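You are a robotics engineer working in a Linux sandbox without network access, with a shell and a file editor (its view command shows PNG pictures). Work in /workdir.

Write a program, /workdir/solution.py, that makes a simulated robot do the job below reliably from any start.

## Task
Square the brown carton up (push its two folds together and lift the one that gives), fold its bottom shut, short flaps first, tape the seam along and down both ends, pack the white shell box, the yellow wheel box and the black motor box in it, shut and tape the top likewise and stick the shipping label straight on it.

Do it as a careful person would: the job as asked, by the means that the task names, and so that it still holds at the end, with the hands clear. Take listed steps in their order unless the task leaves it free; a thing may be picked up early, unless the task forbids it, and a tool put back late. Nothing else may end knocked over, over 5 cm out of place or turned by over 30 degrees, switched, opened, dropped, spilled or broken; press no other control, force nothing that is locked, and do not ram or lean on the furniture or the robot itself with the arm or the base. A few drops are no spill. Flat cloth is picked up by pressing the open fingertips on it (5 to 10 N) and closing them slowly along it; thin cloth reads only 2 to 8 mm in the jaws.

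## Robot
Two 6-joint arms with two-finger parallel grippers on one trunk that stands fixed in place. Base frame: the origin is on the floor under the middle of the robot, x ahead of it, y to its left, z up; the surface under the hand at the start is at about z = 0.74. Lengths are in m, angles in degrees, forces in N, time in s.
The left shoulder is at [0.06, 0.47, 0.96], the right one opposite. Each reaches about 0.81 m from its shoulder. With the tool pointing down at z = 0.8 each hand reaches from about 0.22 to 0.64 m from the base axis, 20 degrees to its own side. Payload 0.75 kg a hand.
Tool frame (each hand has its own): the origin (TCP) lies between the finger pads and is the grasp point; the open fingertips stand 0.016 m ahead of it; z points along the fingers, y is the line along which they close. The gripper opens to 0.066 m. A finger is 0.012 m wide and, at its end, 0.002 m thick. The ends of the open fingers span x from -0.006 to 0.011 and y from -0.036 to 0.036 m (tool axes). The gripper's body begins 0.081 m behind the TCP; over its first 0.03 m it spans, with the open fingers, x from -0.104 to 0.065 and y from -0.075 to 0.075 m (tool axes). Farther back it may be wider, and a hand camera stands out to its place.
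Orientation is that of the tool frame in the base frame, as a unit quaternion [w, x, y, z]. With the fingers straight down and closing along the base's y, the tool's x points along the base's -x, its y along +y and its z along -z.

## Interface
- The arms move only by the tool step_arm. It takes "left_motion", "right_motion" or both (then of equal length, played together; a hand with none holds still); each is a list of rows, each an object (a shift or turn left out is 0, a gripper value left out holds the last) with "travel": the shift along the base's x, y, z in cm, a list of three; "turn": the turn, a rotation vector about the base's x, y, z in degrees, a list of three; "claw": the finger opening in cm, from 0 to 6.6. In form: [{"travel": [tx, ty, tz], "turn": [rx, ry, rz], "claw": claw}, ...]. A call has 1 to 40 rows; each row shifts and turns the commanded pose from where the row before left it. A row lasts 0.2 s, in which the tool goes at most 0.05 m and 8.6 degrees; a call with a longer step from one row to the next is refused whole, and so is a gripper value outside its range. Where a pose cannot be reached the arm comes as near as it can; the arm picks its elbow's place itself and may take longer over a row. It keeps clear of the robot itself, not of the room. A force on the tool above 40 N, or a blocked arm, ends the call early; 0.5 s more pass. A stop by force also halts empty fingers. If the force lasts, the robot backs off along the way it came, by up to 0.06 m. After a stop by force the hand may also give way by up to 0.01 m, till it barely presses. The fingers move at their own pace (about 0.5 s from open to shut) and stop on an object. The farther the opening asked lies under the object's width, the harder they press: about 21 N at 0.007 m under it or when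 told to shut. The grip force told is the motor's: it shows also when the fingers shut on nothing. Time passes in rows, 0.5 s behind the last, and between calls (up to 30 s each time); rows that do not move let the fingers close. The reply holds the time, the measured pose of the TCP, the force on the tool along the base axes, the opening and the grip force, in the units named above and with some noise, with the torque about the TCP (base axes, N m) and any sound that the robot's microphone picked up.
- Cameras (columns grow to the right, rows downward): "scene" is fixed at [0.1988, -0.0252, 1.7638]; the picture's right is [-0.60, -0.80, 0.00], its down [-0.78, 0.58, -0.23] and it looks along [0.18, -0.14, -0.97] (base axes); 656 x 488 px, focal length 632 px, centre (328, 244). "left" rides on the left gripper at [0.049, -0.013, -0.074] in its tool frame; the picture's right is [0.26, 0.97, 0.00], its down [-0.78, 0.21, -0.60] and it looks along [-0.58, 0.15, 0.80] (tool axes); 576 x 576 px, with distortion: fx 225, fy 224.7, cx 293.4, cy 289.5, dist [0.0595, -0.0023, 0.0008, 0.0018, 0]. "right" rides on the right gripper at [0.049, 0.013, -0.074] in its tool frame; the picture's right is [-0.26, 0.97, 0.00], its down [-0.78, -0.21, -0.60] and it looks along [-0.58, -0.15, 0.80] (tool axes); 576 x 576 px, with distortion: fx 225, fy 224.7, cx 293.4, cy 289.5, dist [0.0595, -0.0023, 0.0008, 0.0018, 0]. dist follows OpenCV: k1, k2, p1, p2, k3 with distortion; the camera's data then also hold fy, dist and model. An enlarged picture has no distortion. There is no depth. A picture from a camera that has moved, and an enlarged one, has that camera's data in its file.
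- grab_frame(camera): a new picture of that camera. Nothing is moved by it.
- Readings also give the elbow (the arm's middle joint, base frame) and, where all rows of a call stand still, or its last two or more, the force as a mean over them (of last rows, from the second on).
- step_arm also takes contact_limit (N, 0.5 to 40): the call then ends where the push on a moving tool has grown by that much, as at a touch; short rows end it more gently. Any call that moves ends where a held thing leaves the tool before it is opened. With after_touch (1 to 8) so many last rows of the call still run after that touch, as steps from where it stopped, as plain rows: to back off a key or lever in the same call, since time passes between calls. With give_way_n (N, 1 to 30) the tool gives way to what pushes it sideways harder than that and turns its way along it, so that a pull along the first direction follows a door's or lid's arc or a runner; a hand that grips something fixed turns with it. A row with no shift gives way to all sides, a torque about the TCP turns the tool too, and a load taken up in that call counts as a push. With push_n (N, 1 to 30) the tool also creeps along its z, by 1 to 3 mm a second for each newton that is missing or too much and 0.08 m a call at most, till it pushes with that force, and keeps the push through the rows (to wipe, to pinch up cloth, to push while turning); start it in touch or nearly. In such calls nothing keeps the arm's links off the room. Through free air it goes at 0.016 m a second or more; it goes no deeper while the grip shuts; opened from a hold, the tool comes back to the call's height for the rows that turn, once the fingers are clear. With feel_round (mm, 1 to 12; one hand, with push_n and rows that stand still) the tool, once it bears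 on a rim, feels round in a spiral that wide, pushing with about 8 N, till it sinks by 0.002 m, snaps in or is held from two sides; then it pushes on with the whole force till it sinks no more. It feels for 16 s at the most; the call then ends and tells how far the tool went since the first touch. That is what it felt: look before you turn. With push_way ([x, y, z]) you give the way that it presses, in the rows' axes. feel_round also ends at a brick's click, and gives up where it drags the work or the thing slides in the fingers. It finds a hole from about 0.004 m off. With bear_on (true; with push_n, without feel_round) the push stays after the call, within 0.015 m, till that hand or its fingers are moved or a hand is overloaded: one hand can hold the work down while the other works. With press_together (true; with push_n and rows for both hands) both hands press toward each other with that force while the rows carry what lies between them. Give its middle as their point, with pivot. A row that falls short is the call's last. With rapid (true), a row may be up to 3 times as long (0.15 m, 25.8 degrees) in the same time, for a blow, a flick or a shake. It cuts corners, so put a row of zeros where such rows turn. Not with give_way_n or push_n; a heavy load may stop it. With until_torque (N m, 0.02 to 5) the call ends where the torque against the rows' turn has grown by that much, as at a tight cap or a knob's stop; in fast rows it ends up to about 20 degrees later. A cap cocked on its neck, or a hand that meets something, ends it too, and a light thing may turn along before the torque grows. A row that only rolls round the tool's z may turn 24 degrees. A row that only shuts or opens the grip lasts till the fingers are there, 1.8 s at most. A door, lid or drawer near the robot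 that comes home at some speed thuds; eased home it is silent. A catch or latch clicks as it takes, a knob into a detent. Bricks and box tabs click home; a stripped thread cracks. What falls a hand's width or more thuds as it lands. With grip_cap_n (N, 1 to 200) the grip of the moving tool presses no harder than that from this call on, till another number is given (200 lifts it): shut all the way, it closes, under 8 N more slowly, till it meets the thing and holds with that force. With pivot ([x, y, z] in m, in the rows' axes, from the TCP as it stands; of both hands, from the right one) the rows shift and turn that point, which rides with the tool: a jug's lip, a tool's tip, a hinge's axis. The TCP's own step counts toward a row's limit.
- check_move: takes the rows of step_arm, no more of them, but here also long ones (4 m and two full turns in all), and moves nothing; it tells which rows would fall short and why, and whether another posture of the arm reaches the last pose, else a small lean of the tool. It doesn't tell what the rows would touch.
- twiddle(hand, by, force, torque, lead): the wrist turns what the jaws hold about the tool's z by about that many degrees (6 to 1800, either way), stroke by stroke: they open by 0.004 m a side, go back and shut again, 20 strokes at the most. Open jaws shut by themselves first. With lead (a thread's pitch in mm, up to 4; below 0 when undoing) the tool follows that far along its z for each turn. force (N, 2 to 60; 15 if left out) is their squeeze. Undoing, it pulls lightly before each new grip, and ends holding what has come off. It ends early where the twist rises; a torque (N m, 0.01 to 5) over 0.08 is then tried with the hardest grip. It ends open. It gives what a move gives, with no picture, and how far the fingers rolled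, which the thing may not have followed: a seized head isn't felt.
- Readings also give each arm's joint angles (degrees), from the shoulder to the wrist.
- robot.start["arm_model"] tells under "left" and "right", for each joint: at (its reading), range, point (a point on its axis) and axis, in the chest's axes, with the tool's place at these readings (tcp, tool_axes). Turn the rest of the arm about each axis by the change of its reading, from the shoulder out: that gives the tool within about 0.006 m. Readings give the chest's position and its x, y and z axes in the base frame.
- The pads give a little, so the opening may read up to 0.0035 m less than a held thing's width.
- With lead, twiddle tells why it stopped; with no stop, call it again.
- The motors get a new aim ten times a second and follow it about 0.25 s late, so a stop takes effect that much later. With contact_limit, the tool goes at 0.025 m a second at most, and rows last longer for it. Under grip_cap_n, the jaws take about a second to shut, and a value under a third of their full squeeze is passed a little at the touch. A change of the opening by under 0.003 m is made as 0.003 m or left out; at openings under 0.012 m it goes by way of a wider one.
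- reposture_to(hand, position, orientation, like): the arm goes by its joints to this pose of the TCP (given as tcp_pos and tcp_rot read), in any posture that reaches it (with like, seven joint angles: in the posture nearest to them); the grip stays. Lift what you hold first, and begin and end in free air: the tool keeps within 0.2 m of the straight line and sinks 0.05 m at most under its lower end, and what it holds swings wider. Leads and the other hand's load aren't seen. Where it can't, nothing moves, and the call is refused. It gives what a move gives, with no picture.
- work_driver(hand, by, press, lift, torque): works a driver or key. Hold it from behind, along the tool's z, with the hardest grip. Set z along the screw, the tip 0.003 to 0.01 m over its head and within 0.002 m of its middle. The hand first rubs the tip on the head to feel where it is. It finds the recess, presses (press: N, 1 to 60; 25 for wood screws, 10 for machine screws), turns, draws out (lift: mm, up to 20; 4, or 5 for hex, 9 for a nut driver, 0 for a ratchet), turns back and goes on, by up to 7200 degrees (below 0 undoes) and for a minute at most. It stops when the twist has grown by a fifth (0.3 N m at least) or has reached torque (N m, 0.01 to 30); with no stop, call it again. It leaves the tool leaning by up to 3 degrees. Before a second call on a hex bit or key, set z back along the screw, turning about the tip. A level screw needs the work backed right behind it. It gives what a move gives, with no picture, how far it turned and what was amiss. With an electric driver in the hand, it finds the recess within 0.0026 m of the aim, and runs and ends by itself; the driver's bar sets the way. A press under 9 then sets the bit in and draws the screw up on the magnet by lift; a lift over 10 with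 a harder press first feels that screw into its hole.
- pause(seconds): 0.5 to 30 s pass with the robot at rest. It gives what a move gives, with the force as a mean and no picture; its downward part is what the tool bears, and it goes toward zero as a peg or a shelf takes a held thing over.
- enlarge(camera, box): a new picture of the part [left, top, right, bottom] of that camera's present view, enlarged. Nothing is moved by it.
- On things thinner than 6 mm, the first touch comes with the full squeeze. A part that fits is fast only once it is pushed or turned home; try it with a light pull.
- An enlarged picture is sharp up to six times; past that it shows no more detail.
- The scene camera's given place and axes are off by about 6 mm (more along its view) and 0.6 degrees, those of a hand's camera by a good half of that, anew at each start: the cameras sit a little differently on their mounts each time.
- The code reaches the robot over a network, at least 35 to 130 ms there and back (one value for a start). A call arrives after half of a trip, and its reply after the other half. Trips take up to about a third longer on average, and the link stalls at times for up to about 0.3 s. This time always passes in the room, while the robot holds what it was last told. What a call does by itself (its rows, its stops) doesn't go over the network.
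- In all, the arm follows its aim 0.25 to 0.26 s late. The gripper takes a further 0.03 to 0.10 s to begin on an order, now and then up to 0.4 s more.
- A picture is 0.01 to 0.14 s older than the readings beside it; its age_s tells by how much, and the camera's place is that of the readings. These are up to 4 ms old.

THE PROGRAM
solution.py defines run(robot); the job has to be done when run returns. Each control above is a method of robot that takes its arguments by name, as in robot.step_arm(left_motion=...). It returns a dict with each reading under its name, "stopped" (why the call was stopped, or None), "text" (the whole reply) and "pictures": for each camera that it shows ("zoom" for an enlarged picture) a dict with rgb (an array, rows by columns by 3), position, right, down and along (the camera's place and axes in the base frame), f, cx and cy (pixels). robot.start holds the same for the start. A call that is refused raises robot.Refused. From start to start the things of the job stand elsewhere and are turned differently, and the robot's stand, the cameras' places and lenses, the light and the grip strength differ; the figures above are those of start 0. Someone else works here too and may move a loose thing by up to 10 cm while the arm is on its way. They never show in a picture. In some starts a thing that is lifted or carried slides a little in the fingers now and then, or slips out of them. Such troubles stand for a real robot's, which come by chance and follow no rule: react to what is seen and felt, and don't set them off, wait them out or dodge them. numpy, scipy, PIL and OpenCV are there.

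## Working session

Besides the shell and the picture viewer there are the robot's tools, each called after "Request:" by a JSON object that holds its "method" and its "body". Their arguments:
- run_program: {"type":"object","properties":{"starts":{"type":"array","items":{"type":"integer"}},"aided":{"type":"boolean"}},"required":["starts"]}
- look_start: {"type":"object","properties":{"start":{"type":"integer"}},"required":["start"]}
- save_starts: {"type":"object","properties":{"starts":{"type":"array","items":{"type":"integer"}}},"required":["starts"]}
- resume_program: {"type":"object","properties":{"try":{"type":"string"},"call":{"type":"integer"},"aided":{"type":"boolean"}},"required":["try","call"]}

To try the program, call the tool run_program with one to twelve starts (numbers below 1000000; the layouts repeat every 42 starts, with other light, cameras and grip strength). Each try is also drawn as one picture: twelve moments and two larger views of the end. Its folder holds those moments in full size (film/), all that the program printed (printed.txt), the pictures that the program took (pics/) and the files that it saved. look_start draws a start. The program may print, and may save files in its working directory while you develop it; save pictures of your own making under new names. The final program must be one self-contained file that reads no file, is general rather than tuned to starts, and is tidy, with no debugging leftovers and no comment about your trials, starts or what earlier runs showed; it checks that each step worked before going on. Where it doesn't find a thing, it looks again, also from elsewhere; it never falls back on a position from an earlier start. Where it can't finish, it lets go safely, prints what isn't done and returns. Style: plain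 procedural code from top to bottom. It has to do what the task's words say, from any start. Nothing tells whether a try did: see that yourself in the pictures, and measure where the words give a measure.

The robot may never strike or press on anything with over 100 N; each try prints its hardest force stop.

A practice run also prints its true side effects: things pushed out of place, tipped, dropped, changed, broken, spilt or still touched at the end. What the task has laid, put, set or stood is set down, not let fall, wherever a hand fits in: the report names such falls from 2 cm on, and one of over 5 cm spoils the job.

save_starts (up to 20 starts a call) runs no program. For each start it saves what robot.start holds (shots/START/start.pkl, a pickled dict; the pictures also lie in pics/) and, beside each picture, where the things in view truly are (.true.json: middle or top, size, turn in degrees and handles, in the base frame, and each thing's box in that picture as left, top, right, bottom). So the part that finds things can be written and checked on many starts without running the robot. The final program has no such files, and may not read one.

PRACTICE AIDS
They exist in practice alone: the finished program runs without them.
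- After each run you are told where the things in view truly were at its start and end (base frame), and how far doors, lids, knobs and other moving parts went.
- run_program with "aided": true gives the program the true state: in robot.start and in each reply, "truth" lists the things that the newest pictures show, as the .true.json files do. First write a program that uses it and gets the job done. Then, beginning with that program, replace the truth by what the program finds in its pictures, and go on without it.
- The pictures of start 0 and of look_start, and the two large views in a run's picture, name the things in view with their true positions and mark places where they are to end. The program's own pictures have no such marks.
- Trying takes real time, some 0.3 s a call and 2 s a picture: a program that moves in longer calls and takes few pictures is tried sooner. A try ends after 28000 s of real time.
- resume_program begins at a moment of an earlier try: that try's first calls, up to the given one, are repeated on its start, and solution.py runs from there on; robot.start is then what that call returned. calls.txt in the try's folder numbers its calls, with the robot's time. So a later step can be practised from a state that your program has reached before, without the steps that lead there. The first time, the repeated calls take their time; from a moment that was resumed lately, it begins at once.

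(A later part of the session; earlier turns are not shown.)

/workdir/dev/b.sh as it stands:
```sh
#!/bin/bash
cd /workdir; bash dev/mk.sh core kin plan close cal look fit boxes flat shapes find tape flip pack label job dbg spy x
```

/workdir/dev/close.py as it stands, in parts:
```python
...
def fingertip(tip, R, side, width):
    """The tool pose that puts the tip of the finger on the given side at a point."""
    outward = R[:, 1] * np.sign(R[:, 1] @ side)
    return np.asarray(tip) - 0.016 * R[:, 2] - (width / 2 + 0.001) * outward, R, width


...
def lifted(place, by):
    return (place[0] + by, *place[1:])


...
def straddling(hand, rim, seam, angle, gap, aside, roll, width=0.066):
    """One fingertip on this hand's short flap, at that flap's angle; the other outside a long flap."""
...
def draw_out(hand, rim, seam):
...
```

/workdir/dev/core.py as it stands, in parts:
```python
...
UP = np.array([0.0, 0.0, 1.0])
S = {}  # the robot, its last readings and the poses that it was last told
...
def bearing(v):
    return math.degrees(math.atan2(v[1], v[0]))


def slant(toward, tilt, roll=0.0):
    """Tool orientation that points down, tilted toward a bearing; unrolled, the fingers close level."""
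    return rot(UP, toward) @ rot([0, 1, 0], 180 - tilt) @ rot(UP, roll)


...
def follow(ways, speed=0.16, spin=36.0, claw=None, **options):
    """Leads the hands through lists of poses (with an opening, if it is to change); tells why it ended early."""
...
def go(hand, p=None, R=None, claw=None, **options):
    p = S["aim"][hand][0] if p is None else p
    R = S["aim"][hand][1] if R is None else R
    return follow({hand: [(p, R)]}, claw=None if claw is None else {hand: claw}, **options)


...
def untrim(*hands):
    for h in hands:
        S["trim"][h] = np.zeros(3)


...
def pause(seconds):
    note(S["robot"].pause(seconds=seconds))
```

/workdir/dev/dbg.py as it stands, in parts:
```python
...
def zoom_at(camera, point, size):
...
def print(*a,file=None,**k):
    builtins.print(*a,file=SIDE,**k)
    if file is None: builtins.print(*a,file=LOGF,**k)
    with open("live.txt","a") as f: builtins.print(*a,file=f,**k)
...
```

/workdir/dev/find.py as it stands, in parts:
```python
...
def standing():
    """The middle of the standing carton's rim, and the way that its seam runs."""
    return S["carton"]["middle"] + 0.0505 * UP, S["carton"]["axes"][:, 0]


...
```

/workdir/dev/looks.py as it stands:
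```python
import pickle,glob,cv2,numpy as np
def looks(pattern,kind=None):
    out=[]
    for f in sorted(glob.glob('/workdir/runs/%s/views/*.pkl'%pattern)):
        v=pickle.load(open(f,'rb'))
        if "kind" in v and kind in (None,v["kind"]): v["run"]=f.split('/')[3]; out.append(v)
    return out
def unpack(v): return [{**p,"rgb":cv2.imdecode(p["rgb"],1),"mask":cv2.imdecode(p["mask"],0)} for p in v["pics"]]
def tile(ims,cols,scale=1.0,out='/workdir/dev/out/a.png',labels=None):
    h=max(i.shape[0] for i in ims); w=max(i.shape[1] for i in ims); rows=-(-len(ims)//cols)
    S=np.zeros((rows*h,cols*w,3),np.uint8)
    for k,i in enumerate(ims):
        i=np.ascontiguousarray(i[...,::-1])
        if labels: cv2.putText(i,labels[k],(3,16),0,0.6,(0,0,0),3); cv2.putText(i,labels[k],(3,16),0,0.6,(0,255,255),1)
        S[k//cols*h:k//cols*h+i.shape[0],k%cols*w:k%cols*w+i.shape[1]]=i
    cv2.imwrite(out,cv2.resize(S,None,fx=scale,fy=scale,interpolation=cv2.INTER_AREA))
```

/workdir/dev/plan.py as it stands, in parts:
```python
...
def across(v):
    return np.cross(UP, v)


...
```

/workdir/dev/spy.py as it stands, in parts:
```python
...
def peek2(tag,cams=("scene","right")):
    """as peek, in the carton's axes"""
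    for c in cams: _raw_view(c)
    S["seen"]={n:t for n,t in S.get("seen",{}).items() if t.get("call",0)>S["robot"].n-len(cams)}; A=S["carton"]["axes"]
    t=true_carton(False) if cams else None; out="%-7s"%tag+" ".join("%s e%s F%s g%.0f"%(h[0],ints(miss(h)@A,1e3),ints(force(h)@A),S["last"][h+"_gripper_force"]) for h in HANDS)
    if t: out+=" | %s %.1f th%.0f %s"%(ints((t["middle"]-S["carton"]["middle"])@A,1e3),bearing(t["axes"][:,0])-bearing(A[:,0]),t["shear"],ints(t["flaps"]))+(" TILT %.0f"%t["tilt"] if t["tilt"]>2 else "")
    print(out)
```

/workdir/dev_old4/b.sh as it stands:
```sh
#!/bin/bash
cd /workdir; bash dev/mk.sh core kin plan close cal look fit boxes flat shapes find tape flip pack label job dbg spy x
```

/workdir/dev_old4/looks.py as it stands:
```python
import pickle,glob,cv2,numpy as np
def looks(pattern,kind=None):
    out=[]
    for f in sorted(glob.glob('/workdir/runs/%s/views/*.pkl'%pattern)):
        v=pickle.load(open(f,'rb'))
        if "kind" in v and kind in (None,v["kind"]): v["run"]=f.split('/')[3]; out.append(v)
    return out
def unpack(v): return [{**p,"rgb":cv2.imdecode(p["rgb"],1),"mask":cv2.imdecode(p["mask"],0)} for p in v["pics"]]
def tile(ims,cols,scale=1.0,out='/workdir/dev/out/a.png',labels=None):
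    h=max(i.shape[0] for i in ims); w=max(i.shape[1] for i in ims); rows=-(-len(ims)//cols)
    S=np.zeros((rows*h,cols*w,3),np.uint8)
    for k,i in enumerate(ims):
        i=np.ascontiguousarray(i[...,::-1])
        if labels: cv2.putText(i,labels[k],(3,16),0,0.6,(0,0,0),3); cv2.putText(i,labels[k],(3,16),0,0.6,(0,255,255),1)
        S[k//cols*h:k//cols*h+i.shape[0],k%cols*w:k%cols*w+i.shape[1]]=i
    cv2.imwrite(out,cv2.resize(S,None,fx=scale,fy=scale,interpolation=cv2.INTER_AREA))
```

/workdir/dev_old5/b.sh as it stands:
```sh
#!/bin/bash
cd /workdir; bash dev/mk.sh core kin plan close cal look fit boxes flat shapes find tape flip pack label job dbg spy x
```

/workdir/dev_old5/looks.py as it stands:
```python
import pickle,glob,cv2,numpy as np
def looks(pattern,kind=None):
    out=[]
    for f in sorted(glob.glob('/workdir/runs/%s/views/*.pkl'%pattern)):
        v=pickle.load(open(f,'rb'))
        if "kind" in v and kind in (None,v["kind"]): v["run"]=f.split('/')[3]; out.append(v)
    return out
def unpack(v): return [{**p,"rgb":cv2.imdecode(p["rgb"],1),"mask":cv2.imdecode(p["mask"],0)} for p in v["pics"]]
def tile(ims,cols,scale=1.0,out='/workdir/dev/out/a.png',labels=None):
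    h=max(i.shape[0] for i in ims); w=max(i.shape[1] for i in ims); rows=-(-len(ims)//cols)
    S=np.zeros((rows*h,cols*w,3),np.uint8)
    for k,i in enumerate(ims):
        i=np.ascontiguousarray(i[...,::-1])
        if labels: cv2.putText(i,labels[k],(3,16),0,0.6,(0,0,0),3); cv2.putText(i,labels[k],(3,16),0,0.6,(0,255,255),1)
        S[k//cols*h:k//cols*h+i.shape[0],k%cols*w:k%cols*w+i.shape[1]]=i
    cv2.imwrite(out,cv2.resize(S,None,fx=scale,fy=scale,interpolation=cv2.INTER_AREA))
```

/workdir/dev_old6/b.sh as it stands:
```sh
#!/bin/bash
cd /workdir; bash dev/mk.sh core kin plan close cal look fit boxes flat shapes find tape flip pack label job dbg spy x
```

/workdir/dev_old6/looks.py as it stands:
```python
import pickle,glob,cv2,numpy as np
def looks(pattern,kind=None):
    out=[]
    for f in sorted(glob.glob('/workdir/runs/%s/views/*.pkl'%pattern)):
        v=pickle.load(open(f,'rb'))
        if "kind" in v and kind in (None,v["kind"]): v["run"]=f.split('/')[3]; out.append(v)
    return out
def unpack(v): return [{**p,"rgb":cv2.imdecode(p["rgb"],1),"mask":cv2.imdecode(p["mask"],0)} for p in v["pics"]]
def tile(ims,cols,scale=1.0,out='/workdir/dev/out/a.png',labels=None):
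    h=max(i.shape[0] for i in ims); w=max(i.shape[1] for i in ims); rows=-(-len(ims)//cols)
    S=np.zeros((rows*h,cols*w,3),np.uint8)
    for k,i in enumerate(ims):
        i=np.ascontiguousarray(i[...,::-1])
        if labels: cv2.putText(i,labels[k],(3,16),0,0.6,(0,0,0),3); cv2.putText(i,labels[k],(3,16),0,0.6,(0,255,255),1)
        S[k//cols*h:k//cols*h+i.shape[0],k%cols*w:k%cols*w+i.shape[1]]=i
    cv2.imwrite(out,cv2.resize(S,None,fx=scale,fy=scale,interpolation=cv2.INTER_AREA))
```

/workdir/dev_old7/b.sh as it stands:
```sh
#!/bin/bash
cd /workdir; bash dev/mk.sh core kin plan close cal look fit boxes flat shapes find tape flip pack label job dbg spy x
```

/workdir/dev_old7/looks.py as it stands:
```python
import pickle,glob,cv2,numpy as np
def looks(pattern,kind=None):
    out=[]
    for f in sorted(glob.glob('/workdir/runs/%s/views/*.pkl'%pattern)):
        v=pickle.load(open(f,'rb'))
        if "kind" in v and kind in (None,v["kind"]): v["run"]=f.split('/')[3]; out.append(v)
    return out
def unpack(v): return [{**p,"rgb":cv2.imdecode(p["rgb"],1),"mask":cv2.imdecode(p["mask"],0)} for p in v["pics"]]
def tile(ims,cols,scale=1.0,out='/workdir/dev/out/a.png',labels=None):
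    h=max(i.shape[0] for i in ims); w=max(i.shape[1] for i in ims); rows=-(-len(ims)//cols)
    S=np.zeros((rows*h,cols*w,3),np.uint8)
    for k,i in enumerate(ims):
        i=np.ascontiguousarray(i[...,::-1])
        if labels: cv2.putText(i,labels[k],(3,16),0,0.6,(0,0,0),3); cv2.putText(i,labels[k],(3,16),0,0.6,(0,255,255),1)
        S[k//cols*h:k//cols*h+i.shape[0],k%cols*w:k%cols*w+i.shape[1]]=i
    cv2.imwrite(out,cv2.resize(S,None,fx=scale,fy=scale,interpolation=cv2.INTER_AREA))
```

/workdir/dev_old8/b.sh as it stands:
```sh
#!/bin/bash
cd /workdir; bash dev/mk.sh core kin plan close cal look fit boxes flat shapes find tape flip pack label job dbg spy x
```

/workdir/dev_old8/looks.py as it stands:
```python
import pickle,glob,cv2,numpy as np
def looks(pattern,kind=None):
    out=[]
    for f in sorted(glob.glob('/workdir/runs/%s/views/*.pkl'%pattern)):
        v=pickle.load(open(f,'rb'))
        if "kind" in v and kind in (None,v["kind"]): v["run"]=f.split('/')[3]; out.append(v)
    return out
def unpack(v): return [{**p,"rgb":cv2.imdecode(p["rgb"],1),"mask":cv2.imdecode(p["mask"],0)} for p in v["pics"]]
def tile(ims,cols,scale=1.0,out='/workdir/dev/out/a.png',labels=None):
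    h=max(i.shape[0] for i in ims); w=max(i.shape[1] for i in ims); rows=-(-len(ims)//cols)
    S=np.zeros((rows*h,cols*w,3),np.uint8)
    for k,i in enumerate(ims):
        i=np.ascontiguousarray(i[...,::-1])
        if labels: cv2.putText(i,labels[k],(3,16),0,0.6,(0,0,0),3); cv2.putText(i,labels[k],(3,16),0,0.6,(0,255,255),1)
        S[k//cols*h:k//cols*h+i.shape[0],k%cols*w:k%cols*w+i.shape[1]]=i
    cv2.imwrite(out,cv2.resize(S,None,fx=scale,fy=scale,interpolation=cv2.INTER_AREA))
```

View /workdir/dev/out/a.png

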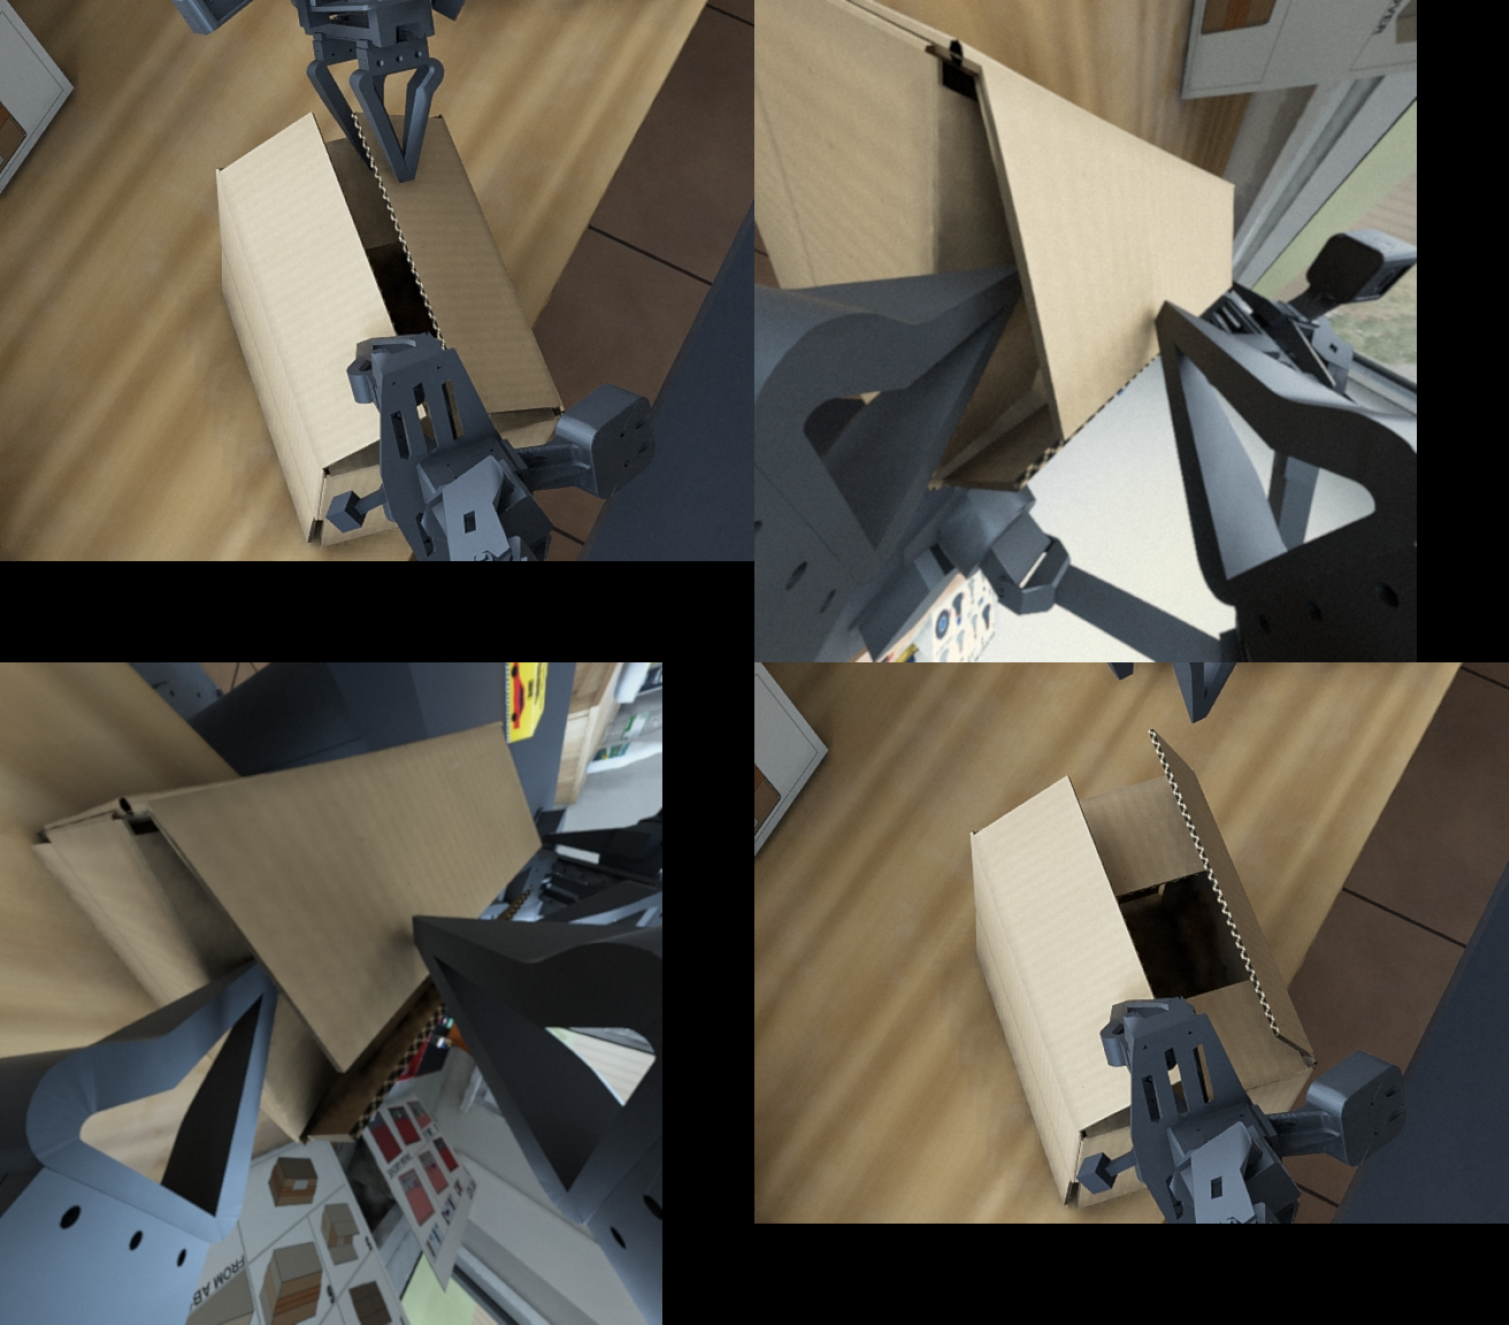

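```bash
cd /workdir; cat > dev/x.py <<'E'
TAIL=40; LIMIT=1500
def body():
    rim,seam=standing(); peek2("start",("scene","left","right")); print(S["trim"])
    place = straddling("right", rim, seam, 90, 0.007, 0.022, 68)
    untrim("right")
    S["trim"]["left"] = S["trim"]["left"] * [0.2, 0.2, 1] - 0.004 * UP
    follow({"right": [place], "left": [S["aim"]["left"]]})
    peek2("lifted",("scene","left","right")); zoom_at("scene",rim,0.36)
    draw_out("right",rim,seam); peek2("out",("scene",))
    for k in range(4):
        S["trim"]["left"]=S["trim"]["left"]+0.004*UP; go("left"); peek2("ease",("scene",))
E
bash dev/b.sh
```

```text
(no output)
```

Request:
{"method": "resume_program", "body": {"try": "132_start22", "call": 148, "aided": true}}

```text
start 22: the program ran to its end; ended at 295 s after 21 calls; force stops 0; side effects: parcel right bottom is still touched; parcel front bottom is still touched; sold shell is still touched; sold wheels is still touched; sold motor is still touched; picture: runs/134_start22/film.png
truly, at the start (base frame, m): white shell box middle [0.392, 0.026, 0.774], turned 9.0 degrees; brown carton inside top [0.382, -0.135, 0.818], turned -91.0 degrees; yellow wheel box middle [0.453, 0.133, 0.755], turned 81.0 degrees; black motor box middle [0.365, 0.234, 0.758], turned -4.0 degrees; shipping label middle [0.558, 0.145, 0.815], turned -90.0 degrees; brown carton left bottom flap middle [0.342, -0.099, 0.748], turned to 0.0 degrees (shut 90.0, open 0.0); brown carton front bottom flap middle [0.338, -0.134, 0.742], turned to 0.0 degrees (shut 90.0, open 0.0); brown carton left wall middle [0.427, -0.1, 0.748], turned to 2.0 degrees (shut 90.0, open 0.0); brown carton back bottom flap middle [0.336, -0.284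, 0.751], turned to 0.0 degrees (shut 90.0, open 0.0); brown carton back wall middle [0.425, -0.285, 0.751], turned to 178.0 degrees (shut 90.0, open 0.0); brown carton left top flap middle [0.512, -0.101, 0.748], turned to 0.0 degrees (shut 90.0, open 0.0); brown carton front top flap middle [0.515, -0.137, 0.742], turned to 0.0 degrees (shut 90.0, open 0.0); label feeder middle [0.596, 0.145, 0.777], turned -90.0 degrees; brown carton back top flap middle [0.514, -0.287, 0.751], turned to 0.0 degrees (shut 90.0, open 0.0); red tote middle [0.475, 0.42, 0.754], turned -90.0 degrees
truly, at the end (base frame, m): brown carton middle [0.432, -0.098, 0.883], turned 141.0 degrees; white shell box middle [-0.081, -0.006, 0.867], turned -90.0 degrees; brown carton inside top [0.378, -0.153, 0.926], turned 141.0 degrees; yellow wheel box middle [0.005, 0.04, 0.848], turned -90.0 degrees; black motor box middle [0.006, -0.072, 0.851], turned -90.0 degrees; shipping label middle [0.558, 0.145, 0.815], turned -90.0 degrees; brown carton right bottom flap middle [0.322, -0.107, 0.901], turned to 112.2 degrees (shut 90.0, open 0.0); brown carton front bottom flap middle [0.401, -0.119, 0.947], turned to 66.8 degrees (shut 90.0, open 0.0); brown carton right wall middle [0.299, -0.089, 0.863], turned to 90.6 degrees (shut 90.0, open 0.0); brown carton left bottom flap middle [0.434, -0.2, 0.943], turned to 87.9 degrees (shut 90.0, open 0.0); brown carton back bottom flap middle [0.336, -0.196, 0.965], turned to 27.9 degrees (shut 90.0, open 0.0); brown carton back wall middle [0.337, -0.219, 0.882], turned to 89.4 degrees (shut 90.0, open 0.0); brown carton left wall middle [0.47, -0.228, 0.902], turned to 90.6 degrees (shut 90.0, open 0.0); brown carton right top flap middle [0.311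, -0.098, 0.779], turned to -0.0 degrees (shut 90.0, open 0.0); brown carton front top flap middle [0.444, -0.109, 0.796], turned to 3.5 degrees (shut 90.0, open 0.0); brown carton back top flap middle [0.35, -0.228, 0.795], turned to 0.3 degrees (shut 90.0, open 0.0)
truly, parts that move: brown carton left bottom flap turns from 90 (shut) to 0 (open) degrees: 0 at the start, 0 to 93.7 on the way, 87.9 at the end; brown carton front bottom flap turns from 90 (shut) to 0 (open) degrees: 0 at the start, 0 to 68.7 on the way, 66.8 at the end; brown carton left wall turns from 90 (shut) to 0 (open) degrees: 2 at the start, 2 to 90.8 on the way, 90.6 at the end; brown carton back bottom flap turns from 90 (shut) to 0 (open) degrees: 0 at the start, -6.4 to 56 on the way, 27.9 at the end; brown carton back wall turns from 90 (shut) to 0 (open) degrees: 178 at the start, 89.2 to 178 on the way, 89.4 at the end; brown carton left top flap turns from 90 (shut) to 0 (open) degrees: 0 at the start, 0 to 0 on the way, -0 at the end; brown carton front top flap turns from 90 (shut) to 0 (open) degrees: 0 at the start, -0.8 to 5 on the way, 3.5 at the end; brown carton back top flap turns from 90 (shut) to 0 (open) degrees: 0 at the start, -0.1 to 1.9 on the way, 0.3 at the end
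restored 132 call 148
start  l e[4 2 7] F[2 6 15] g0 r e[1 1 5] F[8 -7 21] g0 | [-3 -2 1] 0.7 th87 [93 95 52 56]
{'left': array([-0.003, -0.001, -0.023]), 'right': array([0., 0., 0.])}
lifted l e[5 0 3] F[-1 1 17] g0 r e[1 -2 -5] F[3 6 -4] g0 | [0 -4 2] 0.9 th87 [89 102 55 36]
out    l e[7 -2 -2] F[3 -1 16] g0 r e[0 0 0] F[0 -1 -3] g0 | [15 0 20] 5.8 th91 [88 113 68 28] TILT 12
ease   l e[6 -1 -1] F[2 0 5] g0 r e[0 0 0] F[1 0 -2] g0 | [13 3 20] 7.1 th90 [88 114 69 28] TILT 12
ease   l e[5 0 -1] F[1 1 5] g0 r e[0 1 0] F[1 1 -2] g0 | [12 4 20] 7.4 th90 [88 114 69 28] TILT 11
ease   l e[4 -1 -2] F[1 0 3] g0 r e[0 1 0] F[1 1 -2] g0 | [11 3 19] 7.3 th90 [88 114 69 28] TILT 11
ease   l e[3 0 0] F[2 0 2] g0 r e[0 1 0] F[1 1 -1] g0 | [9 3 17] 6.8 th91 [88 112 67 28] TILT 10
## END call 169 rss 89
```

```bash
cd /workdir; python3 - <<'E'
import cv2,glob,sys
sys.path.insert(0,'/workdir/dev')
from looks import tile
f=sorted(glob.glob('/workdir/runs/134_start22/pics/*.png'))
f=[x for x in f if 'scene' not in x][-5:]
print(f)
tile([cv2.imread(x)[...,::-1] for x in [f[1],f[3],f[4],f[2]]],2,1.15)
E
```

```text
['/workdir/runs/134_start22/pics/177_left.png', '/workdir/runs/134_start22/pics/178_right.png', '/workdir/runs/134_start22/pics/181_left.png', '/workdir/runs/134_start22/pics/182_right.png', '/workdir/runs/134_start22/pics/184_zoom.png']
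```

View /workdir/dev/out/a.png

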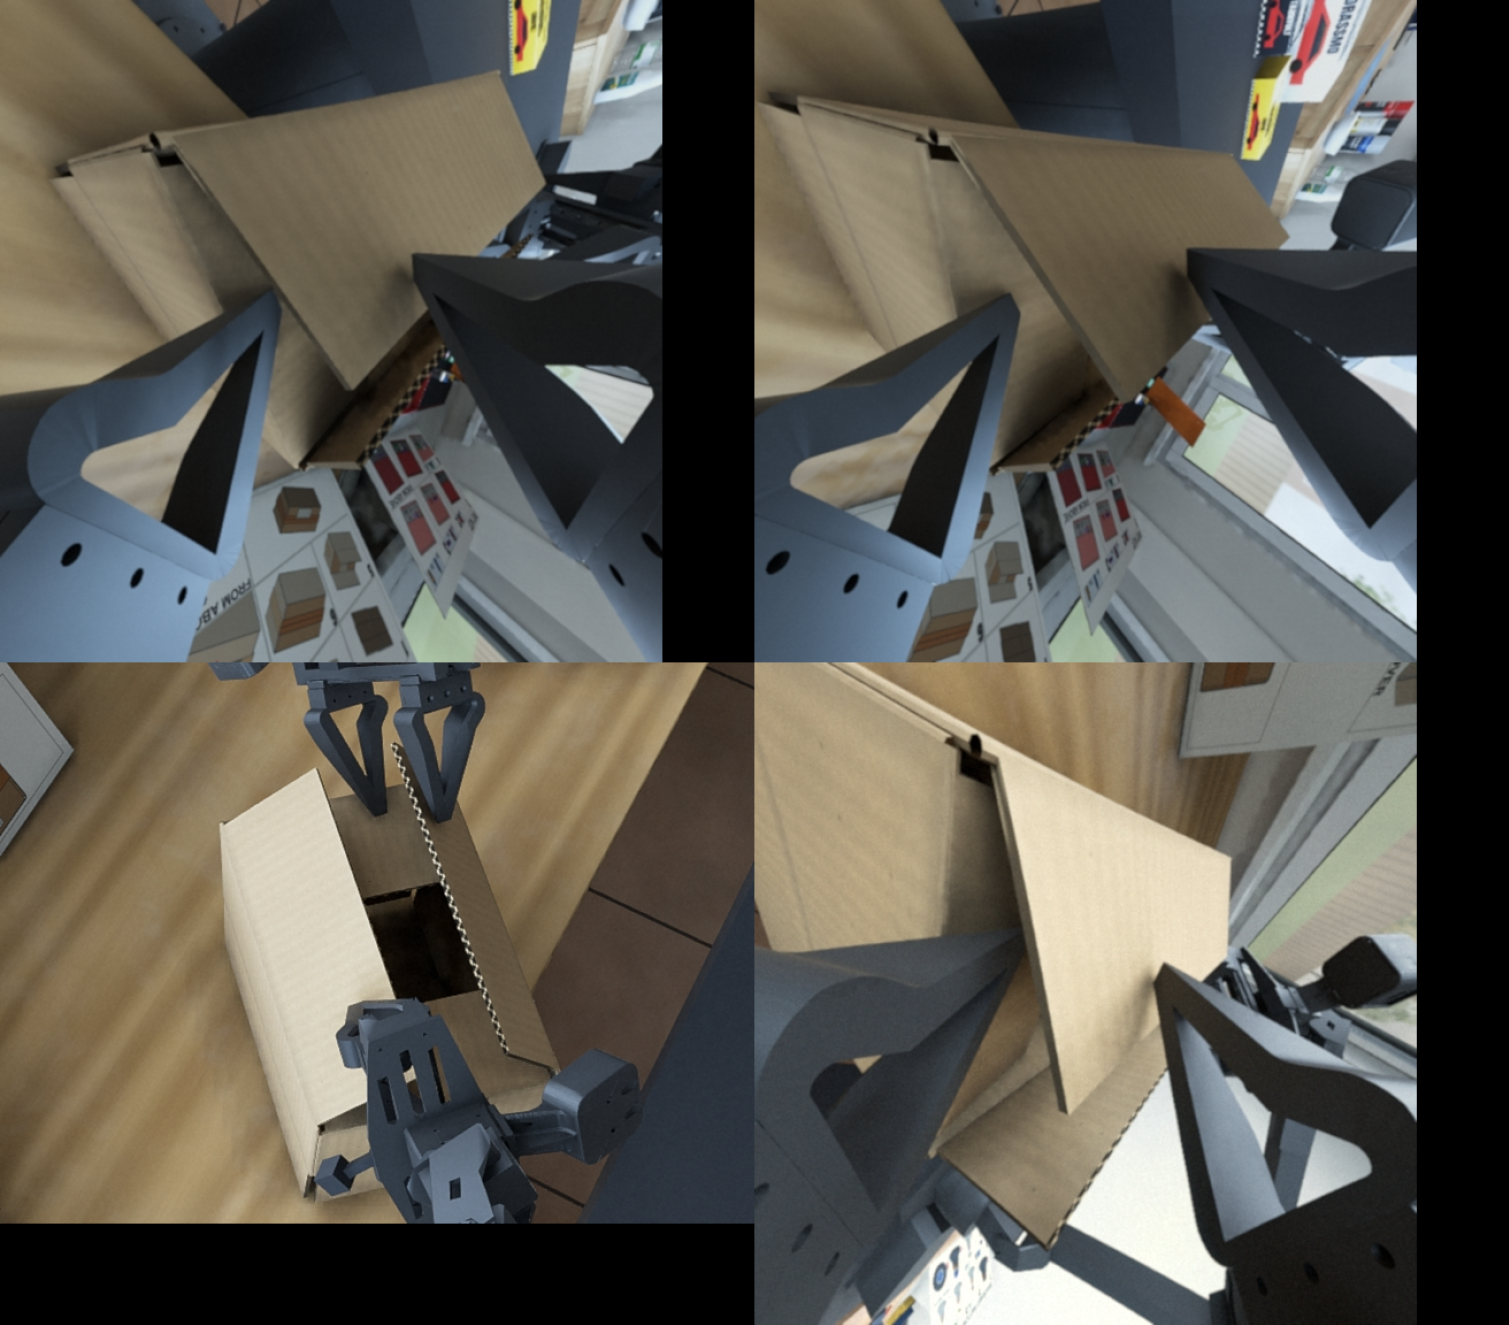

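```bash
cd /workdir; cat > dev/x.py <<'E'
TAIL=40; LIMIT=1500
def body():
    rim,seam=standing(); inward=-seam
    place = straddling("right", rim, seam, 90, 0.007, 0.022, 68)
    untrim("right")
    S["trim"]["left"] = S["trim"]["left"] * [0.2, 0.2, 1] - 0.004 * UP
    follow({"right": [place], "left": [S["aim"]["left"]]})
    peek2("lifted",("scene",))
    for k in range(1,7):
        follow({"right":[lifted(place, (0.03 * UP - 0.055 * inward)*k/6)]},speed=0.1); peek2("out%d"%k,("scene","right"))
    away = fingertip(rim - 0.128 * inward + 0.022 * across(inward) + 0.1 * UP, slant(bearing(inward), 25, 68), -UP, 0.066)
    follow({"right":[away]},speed=0.1); peek2("away",("scene",))
    pause(2); peek2("pause",("scene",))
E
bash dev/b.sh
```

```text
(no output)
```

Request:
{"method": "resume_program", "body": {"try": "132_start22", "call": 148, "aided": true}}

```text
start 22: the program ran to its end; ended at 299 s after 27 calls; force stops 0; side effects: parcel back bottom is still touched; parcel right bottom is still touched; parcel front bottom is still touched; sold shell is still touched; sold wheels is still touched; sold motor is still touched; picture: runs/135_start22/film.png
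truly, at the start (base frame, m): white shell box middle [0.392, 0.026, 0.774], turned 9.0 degrees; brown carton inside top [0.382, -0.135, 0.818], turned -91.0 degrees; yellow wheel box middle [0.453, 0.133, 0.755], turned 81.0 degrees; black motor box middle [0.365, 0.234, 0.758], turned -4.0 degrees; shipping label middle [0.558, 0.145, 0.815], turned -90.0 degrees; brown carton left bottom flap middle [0.342, -0.099, 0.748], turned to 0.0 degrees (shut 90.0, open 0.0); brown carton front bottom flap middle [0.338, -0.134, 0.742], turned to 0.0 degrees (shut 90.0, open 0.0); brown carton left wall middle [0.427, -0.1, 0.748], turned to 2.0 degrees (shut 90.0, open 0.0); brown carton back bottom flap middle [0.336, -0.284, 0.751], turned to 0.0 degrees (shut 90.0, open 0.0); brown carton back wall middle [0.425, -0.285, 0.751], turned to 178.0 degrees (shut 90.0, open 0.0); brown carton left top flap middle [0.512, -0.101, 0.748], turned to 0.0 degrees (shut 90.0, open 0.0); brown carton front top flap middle [0.515, -0.137, 0.742], turned to 0.0 degrees (shut 90.0, open 0.0); label feeder middle [0.596, 0.145, 0.777], turned -90.0 degrees; brown carton back top flap middle [0.514, -0.287, 0.751], turned to 0.0 degrees (shut 90.0, open 0.0); red tote middle [0.475, 0.42, 0.754], turned -90.0 degrees
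truly, at the end (base frame, m): brown carton middle [0.436, -0.102, 0.884], turned 140.0 degrees; white shell box middle [-0.081, -0.005, 0.867], turned -90.0 degrees; brown carton inside top [0.38, -0.156, 0.928], turned 140.0 degrees; yellow wheel box middle [0.005, 0.04, 0.848], turned -90.0 degrees; black motor box middle [0.006, -0.072, 0.851], turned -90.0 degrees; shipping label middle [0.558, 0.145, 0.815], turned -90.0 degrees; brown carton right bottom flap middle [0.326, -0.109, 0.901], turned to 112.9 degrees (shut 90.0, open 0.0); brown carton left bottom flap middle [0.436, -0.204, 0.947], turned to 87.6 degrees (shut 90.0, open 0.0); brown carton front bottom flap middle [0.403, -0.121, 0.948], turned to 67.5 degrees (shut 90.0, open 0.0); brown carton right wall middle [0.304, -0.092, 0.863], turned to 91.5 degrees (shut 90.0, open 0.0); brown carton back bottom flap middle [0.34, -0.197, 0.967], turned to 31.2 degrees (shut 90.0, open 0.0); brown carton left wall middle [0.472, -0.233, 0.907], turned to 91.5 degrees (shut 90.0, open 0.0); brown carton back wall middle [0.34, -0.223, 0.885], turned to 88.5 degrees (shut 90.0, open 0.0); brown carton right top flap middle [0.317, -0.103, 0.779], turned to -0.0 degrees (shut 90.0, open 0.0); brown carton front top flap middle [0.446, -0.117, 0.798], turned to 7.1 degrees (shut 90.0, open 0.0); brown carton left top flap middle [0.485, -0.244, 0.823], turned to -0.0 degrees (shut 90.0, open 0.0)
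truly, parts that move: brown carton left bottom flap turns from 90 (shut) to 0 (open) degrees: 0 at the start, 0 to 93.2 on the way, 87.6 at the end; brown carton front bottom flap turns from 90 (shut) to 0 (open) degrees: 0 at the start, 0 to 67.5 on the way, 67.5 at the end; brown carton left wall turns from 90 (shut) to 0 (open) degrees: 2 at the start, 2 to 91.8 on the way, 91.5 at the end; brown carton back bottom flap turns from 90 (shut) to 0 (open) degrees: 0 at the start, 0 to 56 on the way, 31.2 at the end; brown carton back wall turns from 90 (shut) to 0 (open) degrees: 178 at the start, 88.1 to 178 on the way, 88.5 at the end; brown carton left top flap turns from 90 (shut) to 0 (open) degrees: 0 at the start, 0 to 0 on the way, -0 at the end; brown carton front top flap turns from 90 (shut) to 0 (open) degrees: 0 at the start, -1 to 7.1 on the way, 7.1 at the end; brown carton back top flap turns from 90 (shut) to 0 (open) degrees: 0 at the start, 0 to 0 on the way, 0 at the end
restored 134 call 151
lifted l e[5 0 4] F[-5 1 19] g0 r e[1 -2 -7] F[4 6 -6] g0 | [0 -5 2] 0.9 th88 [89 101 54 37]
out1   l e[5 -1 3] F[1 1 15] g0 r e[-6 -2 -5] F[-10 -6 -6] g0 | [3 -5 5] 1.7 th88 [89 104 57 35] TILT 2
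out2   l e[6 0 2] F[2 1 15] g0 r e[-12 0 -2] F[-13 -8 -7] g0 | [7 -3 9] 2.6 th90 [88 106 59 33] TILT 5
out3   l e[6 1 2] F[6 -1 14] g0 r e[-17 2 -2] F[-18 -7 -7] g0 | [10 -2 12] 3.7 th91 [87 107 60 32] TILT 6
out4   l e[6 0 1] F[10 -1 12] g0 r e[-25 4 -1] F[-22 -5 -8] g0 | [12 0 15] 4.8 th92 [87 109 63 31] TILT 8
out5   l e[7 0 1] F[15 -1 11] g0 r e[-32 7 -1] F[-28 -4 -10] g0 | [15 1 18] 5.9 th92 [87 110 65 30] TILT 9
out6   l e[8 1 0] F[21 -4 9] g0 r e[-40 10 0] F[-34 -4 -12] g0 | [17 2 21] 6.8 th92 [88 112 67 29] TILT 11
  !! call 172 stopped in row 4 (right hand): the arm was blocked; the commanded pose is now the measured one
away   l e[7 0 -1] F[2 0 15] g0 r e[0 -1 0] F[-1 0 1] g0 | [15 2 19] 5.9 th92 [88 113 67 31] TILT 11
pause  l e[7 0 -1] F[2 0 16] g0 r e[0 -1 -1] F[0 0 2] g0 | [14 2 20] 5.9 th92 [88 113 68 31] TILT 11
## END call 178 rss 89
```

```bash
cd /workdir; python3 - <<'E'
import cv2,glob,sys
sys.path.insert(0,'/workdir/dev')
from looks import tile
f=sorted(glob.glob('/workdir/runs/135_start22/pics/*.png'))
f=[x for x in f if 'right' in x][-6:]
print(f)
tile([cv2.imread(x)[120:440,80:440,::-1] for x in [f[0],f[2],f[5]]],3,1.5)
E
```

```text
['/workdir/runs/135_start22/pics/181_right.png', '/workdir/runs/135_start22/pics/184_right.png', '/workdir/runs/135_start22/pics/187_right.png', '/workdir/runs/135_start22/pics/190_right.png', '/workdir/runs/135_start22/pics/193_right.png', '/workdir/runs/135_start22/pics/196_right.png']
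```

View /workdir/dev/out/a.png

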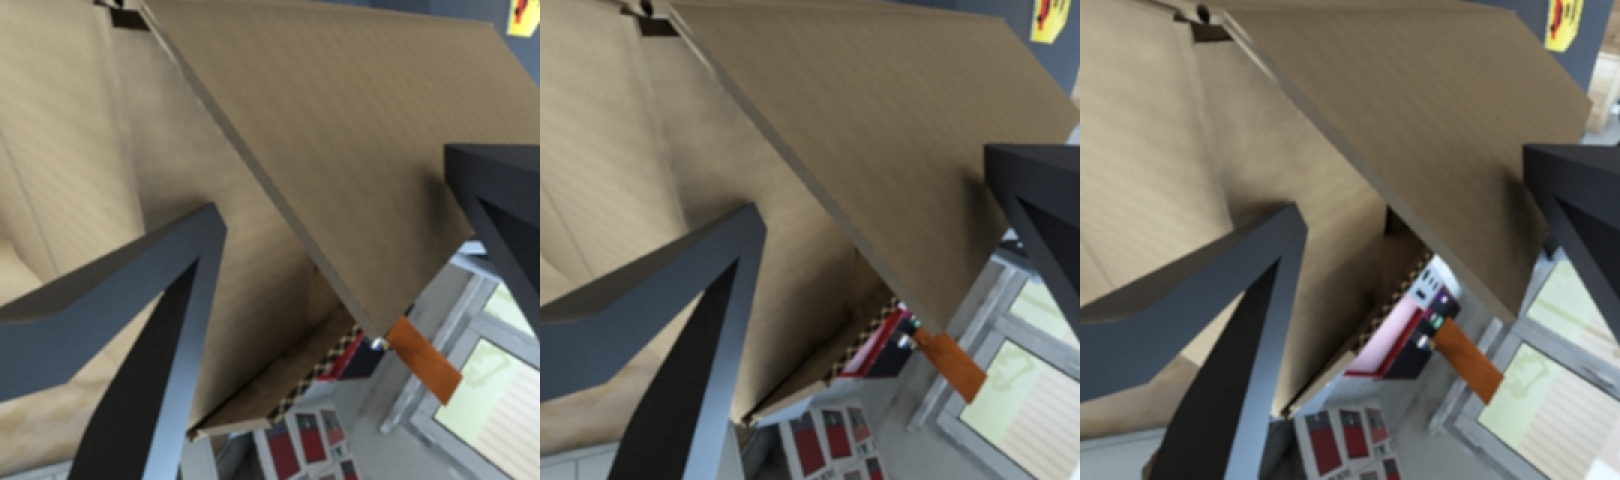

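```bash
cd /workdir; for s in 22 29; do awk '/MARK catch_short_flaps/,0' runs/132_start$s/log.txt | head -24 | cut -c1-150; done; for r in runs/12[89]_start* runs/132_start*; do awk '/MARK pack call/{print p} /std/{p=$0}' $r/log.txt | cut -c1-100; done; grep -h "feeder" runs/12[89]_start*/log.txt runs/132_start*/log.txt | grep moved | sed 's/.*q0\.//' | cut -c1-2 | tr '\n' ' '
```

```text
## MARK catch_short_flaps True call 148 t=285.6
   NOT FOUND [376 -154 865] -45.9 th88 [57 58 0 -7] q[24 20 13 11] err [-2 10 -15] -4.6 -3 [-30 -52 -65 -34] TILT 8
   NOT FOUND [376 -154 865] -45.9 th88 [57 58 0 -7] q[19 14 10 9] err [-2 10 -15] -4.7 -3 [-30 -52 -65 -34] TILT 8
## MARK shut False call 158 t=316.7
   std [392 -119 865] -26.4 th90 [84 95 47 27] q[20 33 8 15] err [0 2 -1] -0.3 -0 [0 11 19 0]
   std [410 -36 868] 1.8 th88 [90 90 90 40] q[6 5 16 37] err [0 2 2] 0.0 0 [1 -14 20 26]
## MARK shut False call 187 t=351.1
   std [407 -40 865] 7.0 th88 [89 88 39 38] q[26 36 26 24] err [0 3 -1] -0.1 1 [1 0 -1 21]
   NOT FOUND [407 -40 865] 7.0 th88 [89 88 39 38] q[6 10 16 8] err [33 -71 -1] -25.1 -0 [0 -34 -40 21]
   NOT FOUND [407 -40 865] 7.0 th88 [89 88 39 38] q[4 11 13 7] err [33 -71 -1] -25.2 -0 [0 -40 -41 21]
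## MARK shut False call 218 t=399.6
   std [372 22 865] 35.6 th88 [88 86 47 17] q[8 7 6 7 25 33] err [0 2 -1] 1.0 -0 [0 0 0 0]
   NOT FOUND [372 22 865] 35.6 th88 [88 86 47 17] q[7 5 17 10] err [70 -35 -2] 155.8 1 [-45 -4 29 -74] TILT 6
   NOT FOUND [372 22 865] 35.6 th88 [88 86 47 17] q[7 6 15 8] err [71 -35 -2] 155.8 1 [-45 -4 29 -74] TILT 6
## MARK shut False call 253 t=462.1
   std [312 56 866] 60.4 th88 [90 90 90 92] q[9 5 7 8 26 14 14 12] err [-1 2 0] 180.3 0 [2 1 73 39]
Stopped, as the carton doesn't stay shut. Not done: shutting and taping the bottom, turning it over, packing the boxes, shutting and taping the top, s
## END call 263 rss 355
## MARK catch_short_flaps True call 154 t=298.8
   NOT FOUND [379 -155 866] -45.9 th89 [59 56 1 -8] q[23 18 15 12] err [-7 6 -13] -6.3 -2 [-28 -54 -61 -35] TILT 7
   NOT FOUND [379 -155 866] -45.9 th89 [59 56 1 -8] q[18 14 11 7] err [-6 6 -14] -6.4 -2 [-28 -54 -61 -35] TILT 7
## MARK shut False call 166 t=330.1
   std [398 -123 866] -26.5 th90 [83 83 26 36] q[17 13 10 15 24 37] err [-1 -3 0] -0.5 -0 [-1 -1 -1 10]
   std [420 -59 868] -11.6 th90 [91 90 90 40] q[13 35] err [1 -2 2] -0.4 0 [6 5 56 28]
## MARK shut False call 196 t=369.5
   std [417 -66 866] -5.1 th90 [84 85 29 34] q[22 36 34 23] err [-1 -4 0] 1.0 0 [0 0 -1 14]
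   NOT FOUND [417 -66 866] -5.1 th90 [84 85 29 34] q[4 4 14 9] err [17 -92 0] -31.6 3 [-5 -21 -43 16]
   NOT FOUND [417 -66 866] -5.1 th90 [84 85 29 34] q[5 5 10 9] err [17 -92 0] -31.8 3 [-5 -23 -43 16]
## MARK shut False call 232 t=418.8
   std [398 16 868] 31.3 th88 [90 91 90 92] q[5 5 4 6 28 14 10 18] err [-1 -3 1] 0.9 0 [1 3 49 72]
   std [392 35 865] 25.7 th90 [90 90 90 89] q[41 29] err [2 -3 -1] -0.2 -1 [0 0 4 -2]
## MARK shut True call 265 t=477.4
   gun [396 -579 769] 7 q0.61 err [-2 -1 0] -0.2 moved [1 1 -1]
## MARK fetch_gun True call 278 t=509.7
   GUN NOT SEEN q0.09
Taping broken off: the gun has turned in the jaws.
  !! call 287 stopped in row 35 (left hand): the arm was blocked (hand on the other arm); the commanded pose is now the measured one
## MARK lay_tape False call 289 t=532.7
   gun [404 -579 769] 7 q0.60 err [-2 -2 0] 0.3 moved [8 1 0]
## MARK bring_gun_home call 302 t=565.1
   std [371 53 866] 24.3 th90 [87 85 49 53] q[22 39 16 17] err [0 -3 0] -0.2 0 [-1 -2 0 1]
Stopped, as the carton doesn't stay shut. Not done: shutting and taping the bottom, turning it over, packing the boxes, shutting and taping the top, s
   std [363 -156 794] -42.9 th92 [1 1 -8 -2] q[35] err [3 -1 1] -0.2 -0 [1 -1 1 -2]
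   std [363 -154 792] -44.4 th93 [-1 0 -8 0] q[36] err [2 2 -1] 0.4 -0 [-1 0 -1 -1]
   std [374 -142 791] -45.4 th92 [0 1 2 -9] q[36] err [-1 -2 -2] -0.3 -0 [0 0 -1 -1]
   std [366 -151 795] -43.3 th91 [1 0 -5 -6] q[33] err [2 -2 3] -0.8 0 [1 0 1 -1]
   std [357 -149 794] -43.2 th88 [2 0 -6 -1] q[35] err [1 -1 1] -0.3 0 [2 0 -2 0]
   std [361 -153 796] -42.9 th89 [0 -1 -9 3] q[38] err [-3 -3 3] -0.6 -0 [0 -1 -1 1]
   std [365 -149 791] -43.2 th91 [0 1 -5 -2] q[34] err [2 1 -2] 0.3 -0 [0 0 0 -1]
   std [363 -157 793] -44.7 th93 [-1 -1 -7 1] q[31] err [0 0 0] 0.3 0 [-1 -1 0 -1]
   std [365 -146 792] -44.1 th88 [0 1 -5 -2] q[32] err [2 0 -1] -0.5 -0 [0 1 1 -2]
   std [363 -148 794] -44.4 th90 [-1 -1 4 -5] q[39] err [0 0 1] -0.0 -0 [-1 -1 -1 -1]
   std [364 -154 795] -43.0 th92 [-1 0 -6 -1] q[34] err [4 -3 2] -0.4 -0 [-1 -1 0 -1]
   std [372 -148 794] -45.5 th93 [0 0 -2 -9] q[40 25] err [8 2 1] 0.4 -0 [0 -1 -1 -1]
   std [366 -153 795] -44.2 th92 [0 0 -10 -5] q[36 23] err [3 2 2] 0.4 -0 [0 -1 -1 -1]
   std [369 -146 792] -44.6 th91 [0 0 -6 -8] q[34 23] err [-2 -3 -1] -0.5 -0 [0 0 -2 -1]
   std [358 -153 795] -43.9 th88 [1 -1 -12 -1] q[38 24] err [1 0 2] -0.1 0 [1 -1 1 -2]
   std [362 -148 794] -42.5 th88 [1 -1 -10 -6] q[37 26] err [-1 -2 2] 0.0 -0 [1 -1 0 -2]
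   std [355 -152 794] -44.5 th88 [-1 -1 -8 -3] q[38 24] err [1 2 2] 0.2 0 [-1 -1 0 -1]
   std [362 -147 791] -44.6 th88 [1 0 -9 -4] q[36 25] err [-4 3 -2] 0.2 0 [0 -1 -1 0]
   std [364 -150 794] -43.4 th89 [0 0 -8 -7] q[38 24] err [2 -5 1] -0.2 -0 [0 -1 0 -1]
   std [356 -159 796] -43.2 th90 [0 -1 -13 -3] q[39 24] err [0 -2 3] -0.4 -0 [0 -1 -1 -1]
   std [367 -154 796] -44.1 th92 [2 -1 -11 -2] q[37 25] err [-3 2 3] 0.4 0 [2 -1 0 -1]
   std [368 -149 793] -45.5 th92 [0 1 -8 -4] q[35 23] err [6 5 0] 0.6 -0 [0 0 0 -1]
   std [360 -161 791] -43.9 th92 [0 0 -12 -3] q[33 25] err [3 1 -1] 0.3 -0 [0 -1 0 -2]
   std [363 -148 789] -44.1 th93 [-1 1 -8 -7] q[33 22] err [3 -2 -3] -0.3 -0 [-1 0 0 -1]
   std [370 -146 794] -43.8 th90 [0 -1 -11 -20] q[35 35] err [-1 2 2] 0.4 -0 [0 -1 0 -1]
   std [368 -152 790] -45.7 th92 [1 0 -1 -9] q[38 23] err [-4 -1 -2] -0.3 0 [1 0 -1 -1]
   std [368 -152 794] -43.0 th92 [-1 -1 -9 -5] q[37 23] err [-3 2 2] 0.1 0 [-1 -1 -1 2]
   std [352 -165 798] -42.0 th92 [0 0 -27 -8] q[25 25 25 31] err [4 -2 2] -0.3 -0 [0 -1 2 -1]
61 40 53 39 61 40 56 35 54 37 51 33 51 32 60 38 62 42 52 33 52 34 58 37 56 37 61 43 60 41 61 40 57 31 56 35 59 42 56 37 58 46 57 35 60 42 61 41 58 28 58 29 57 27 57 29 
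```

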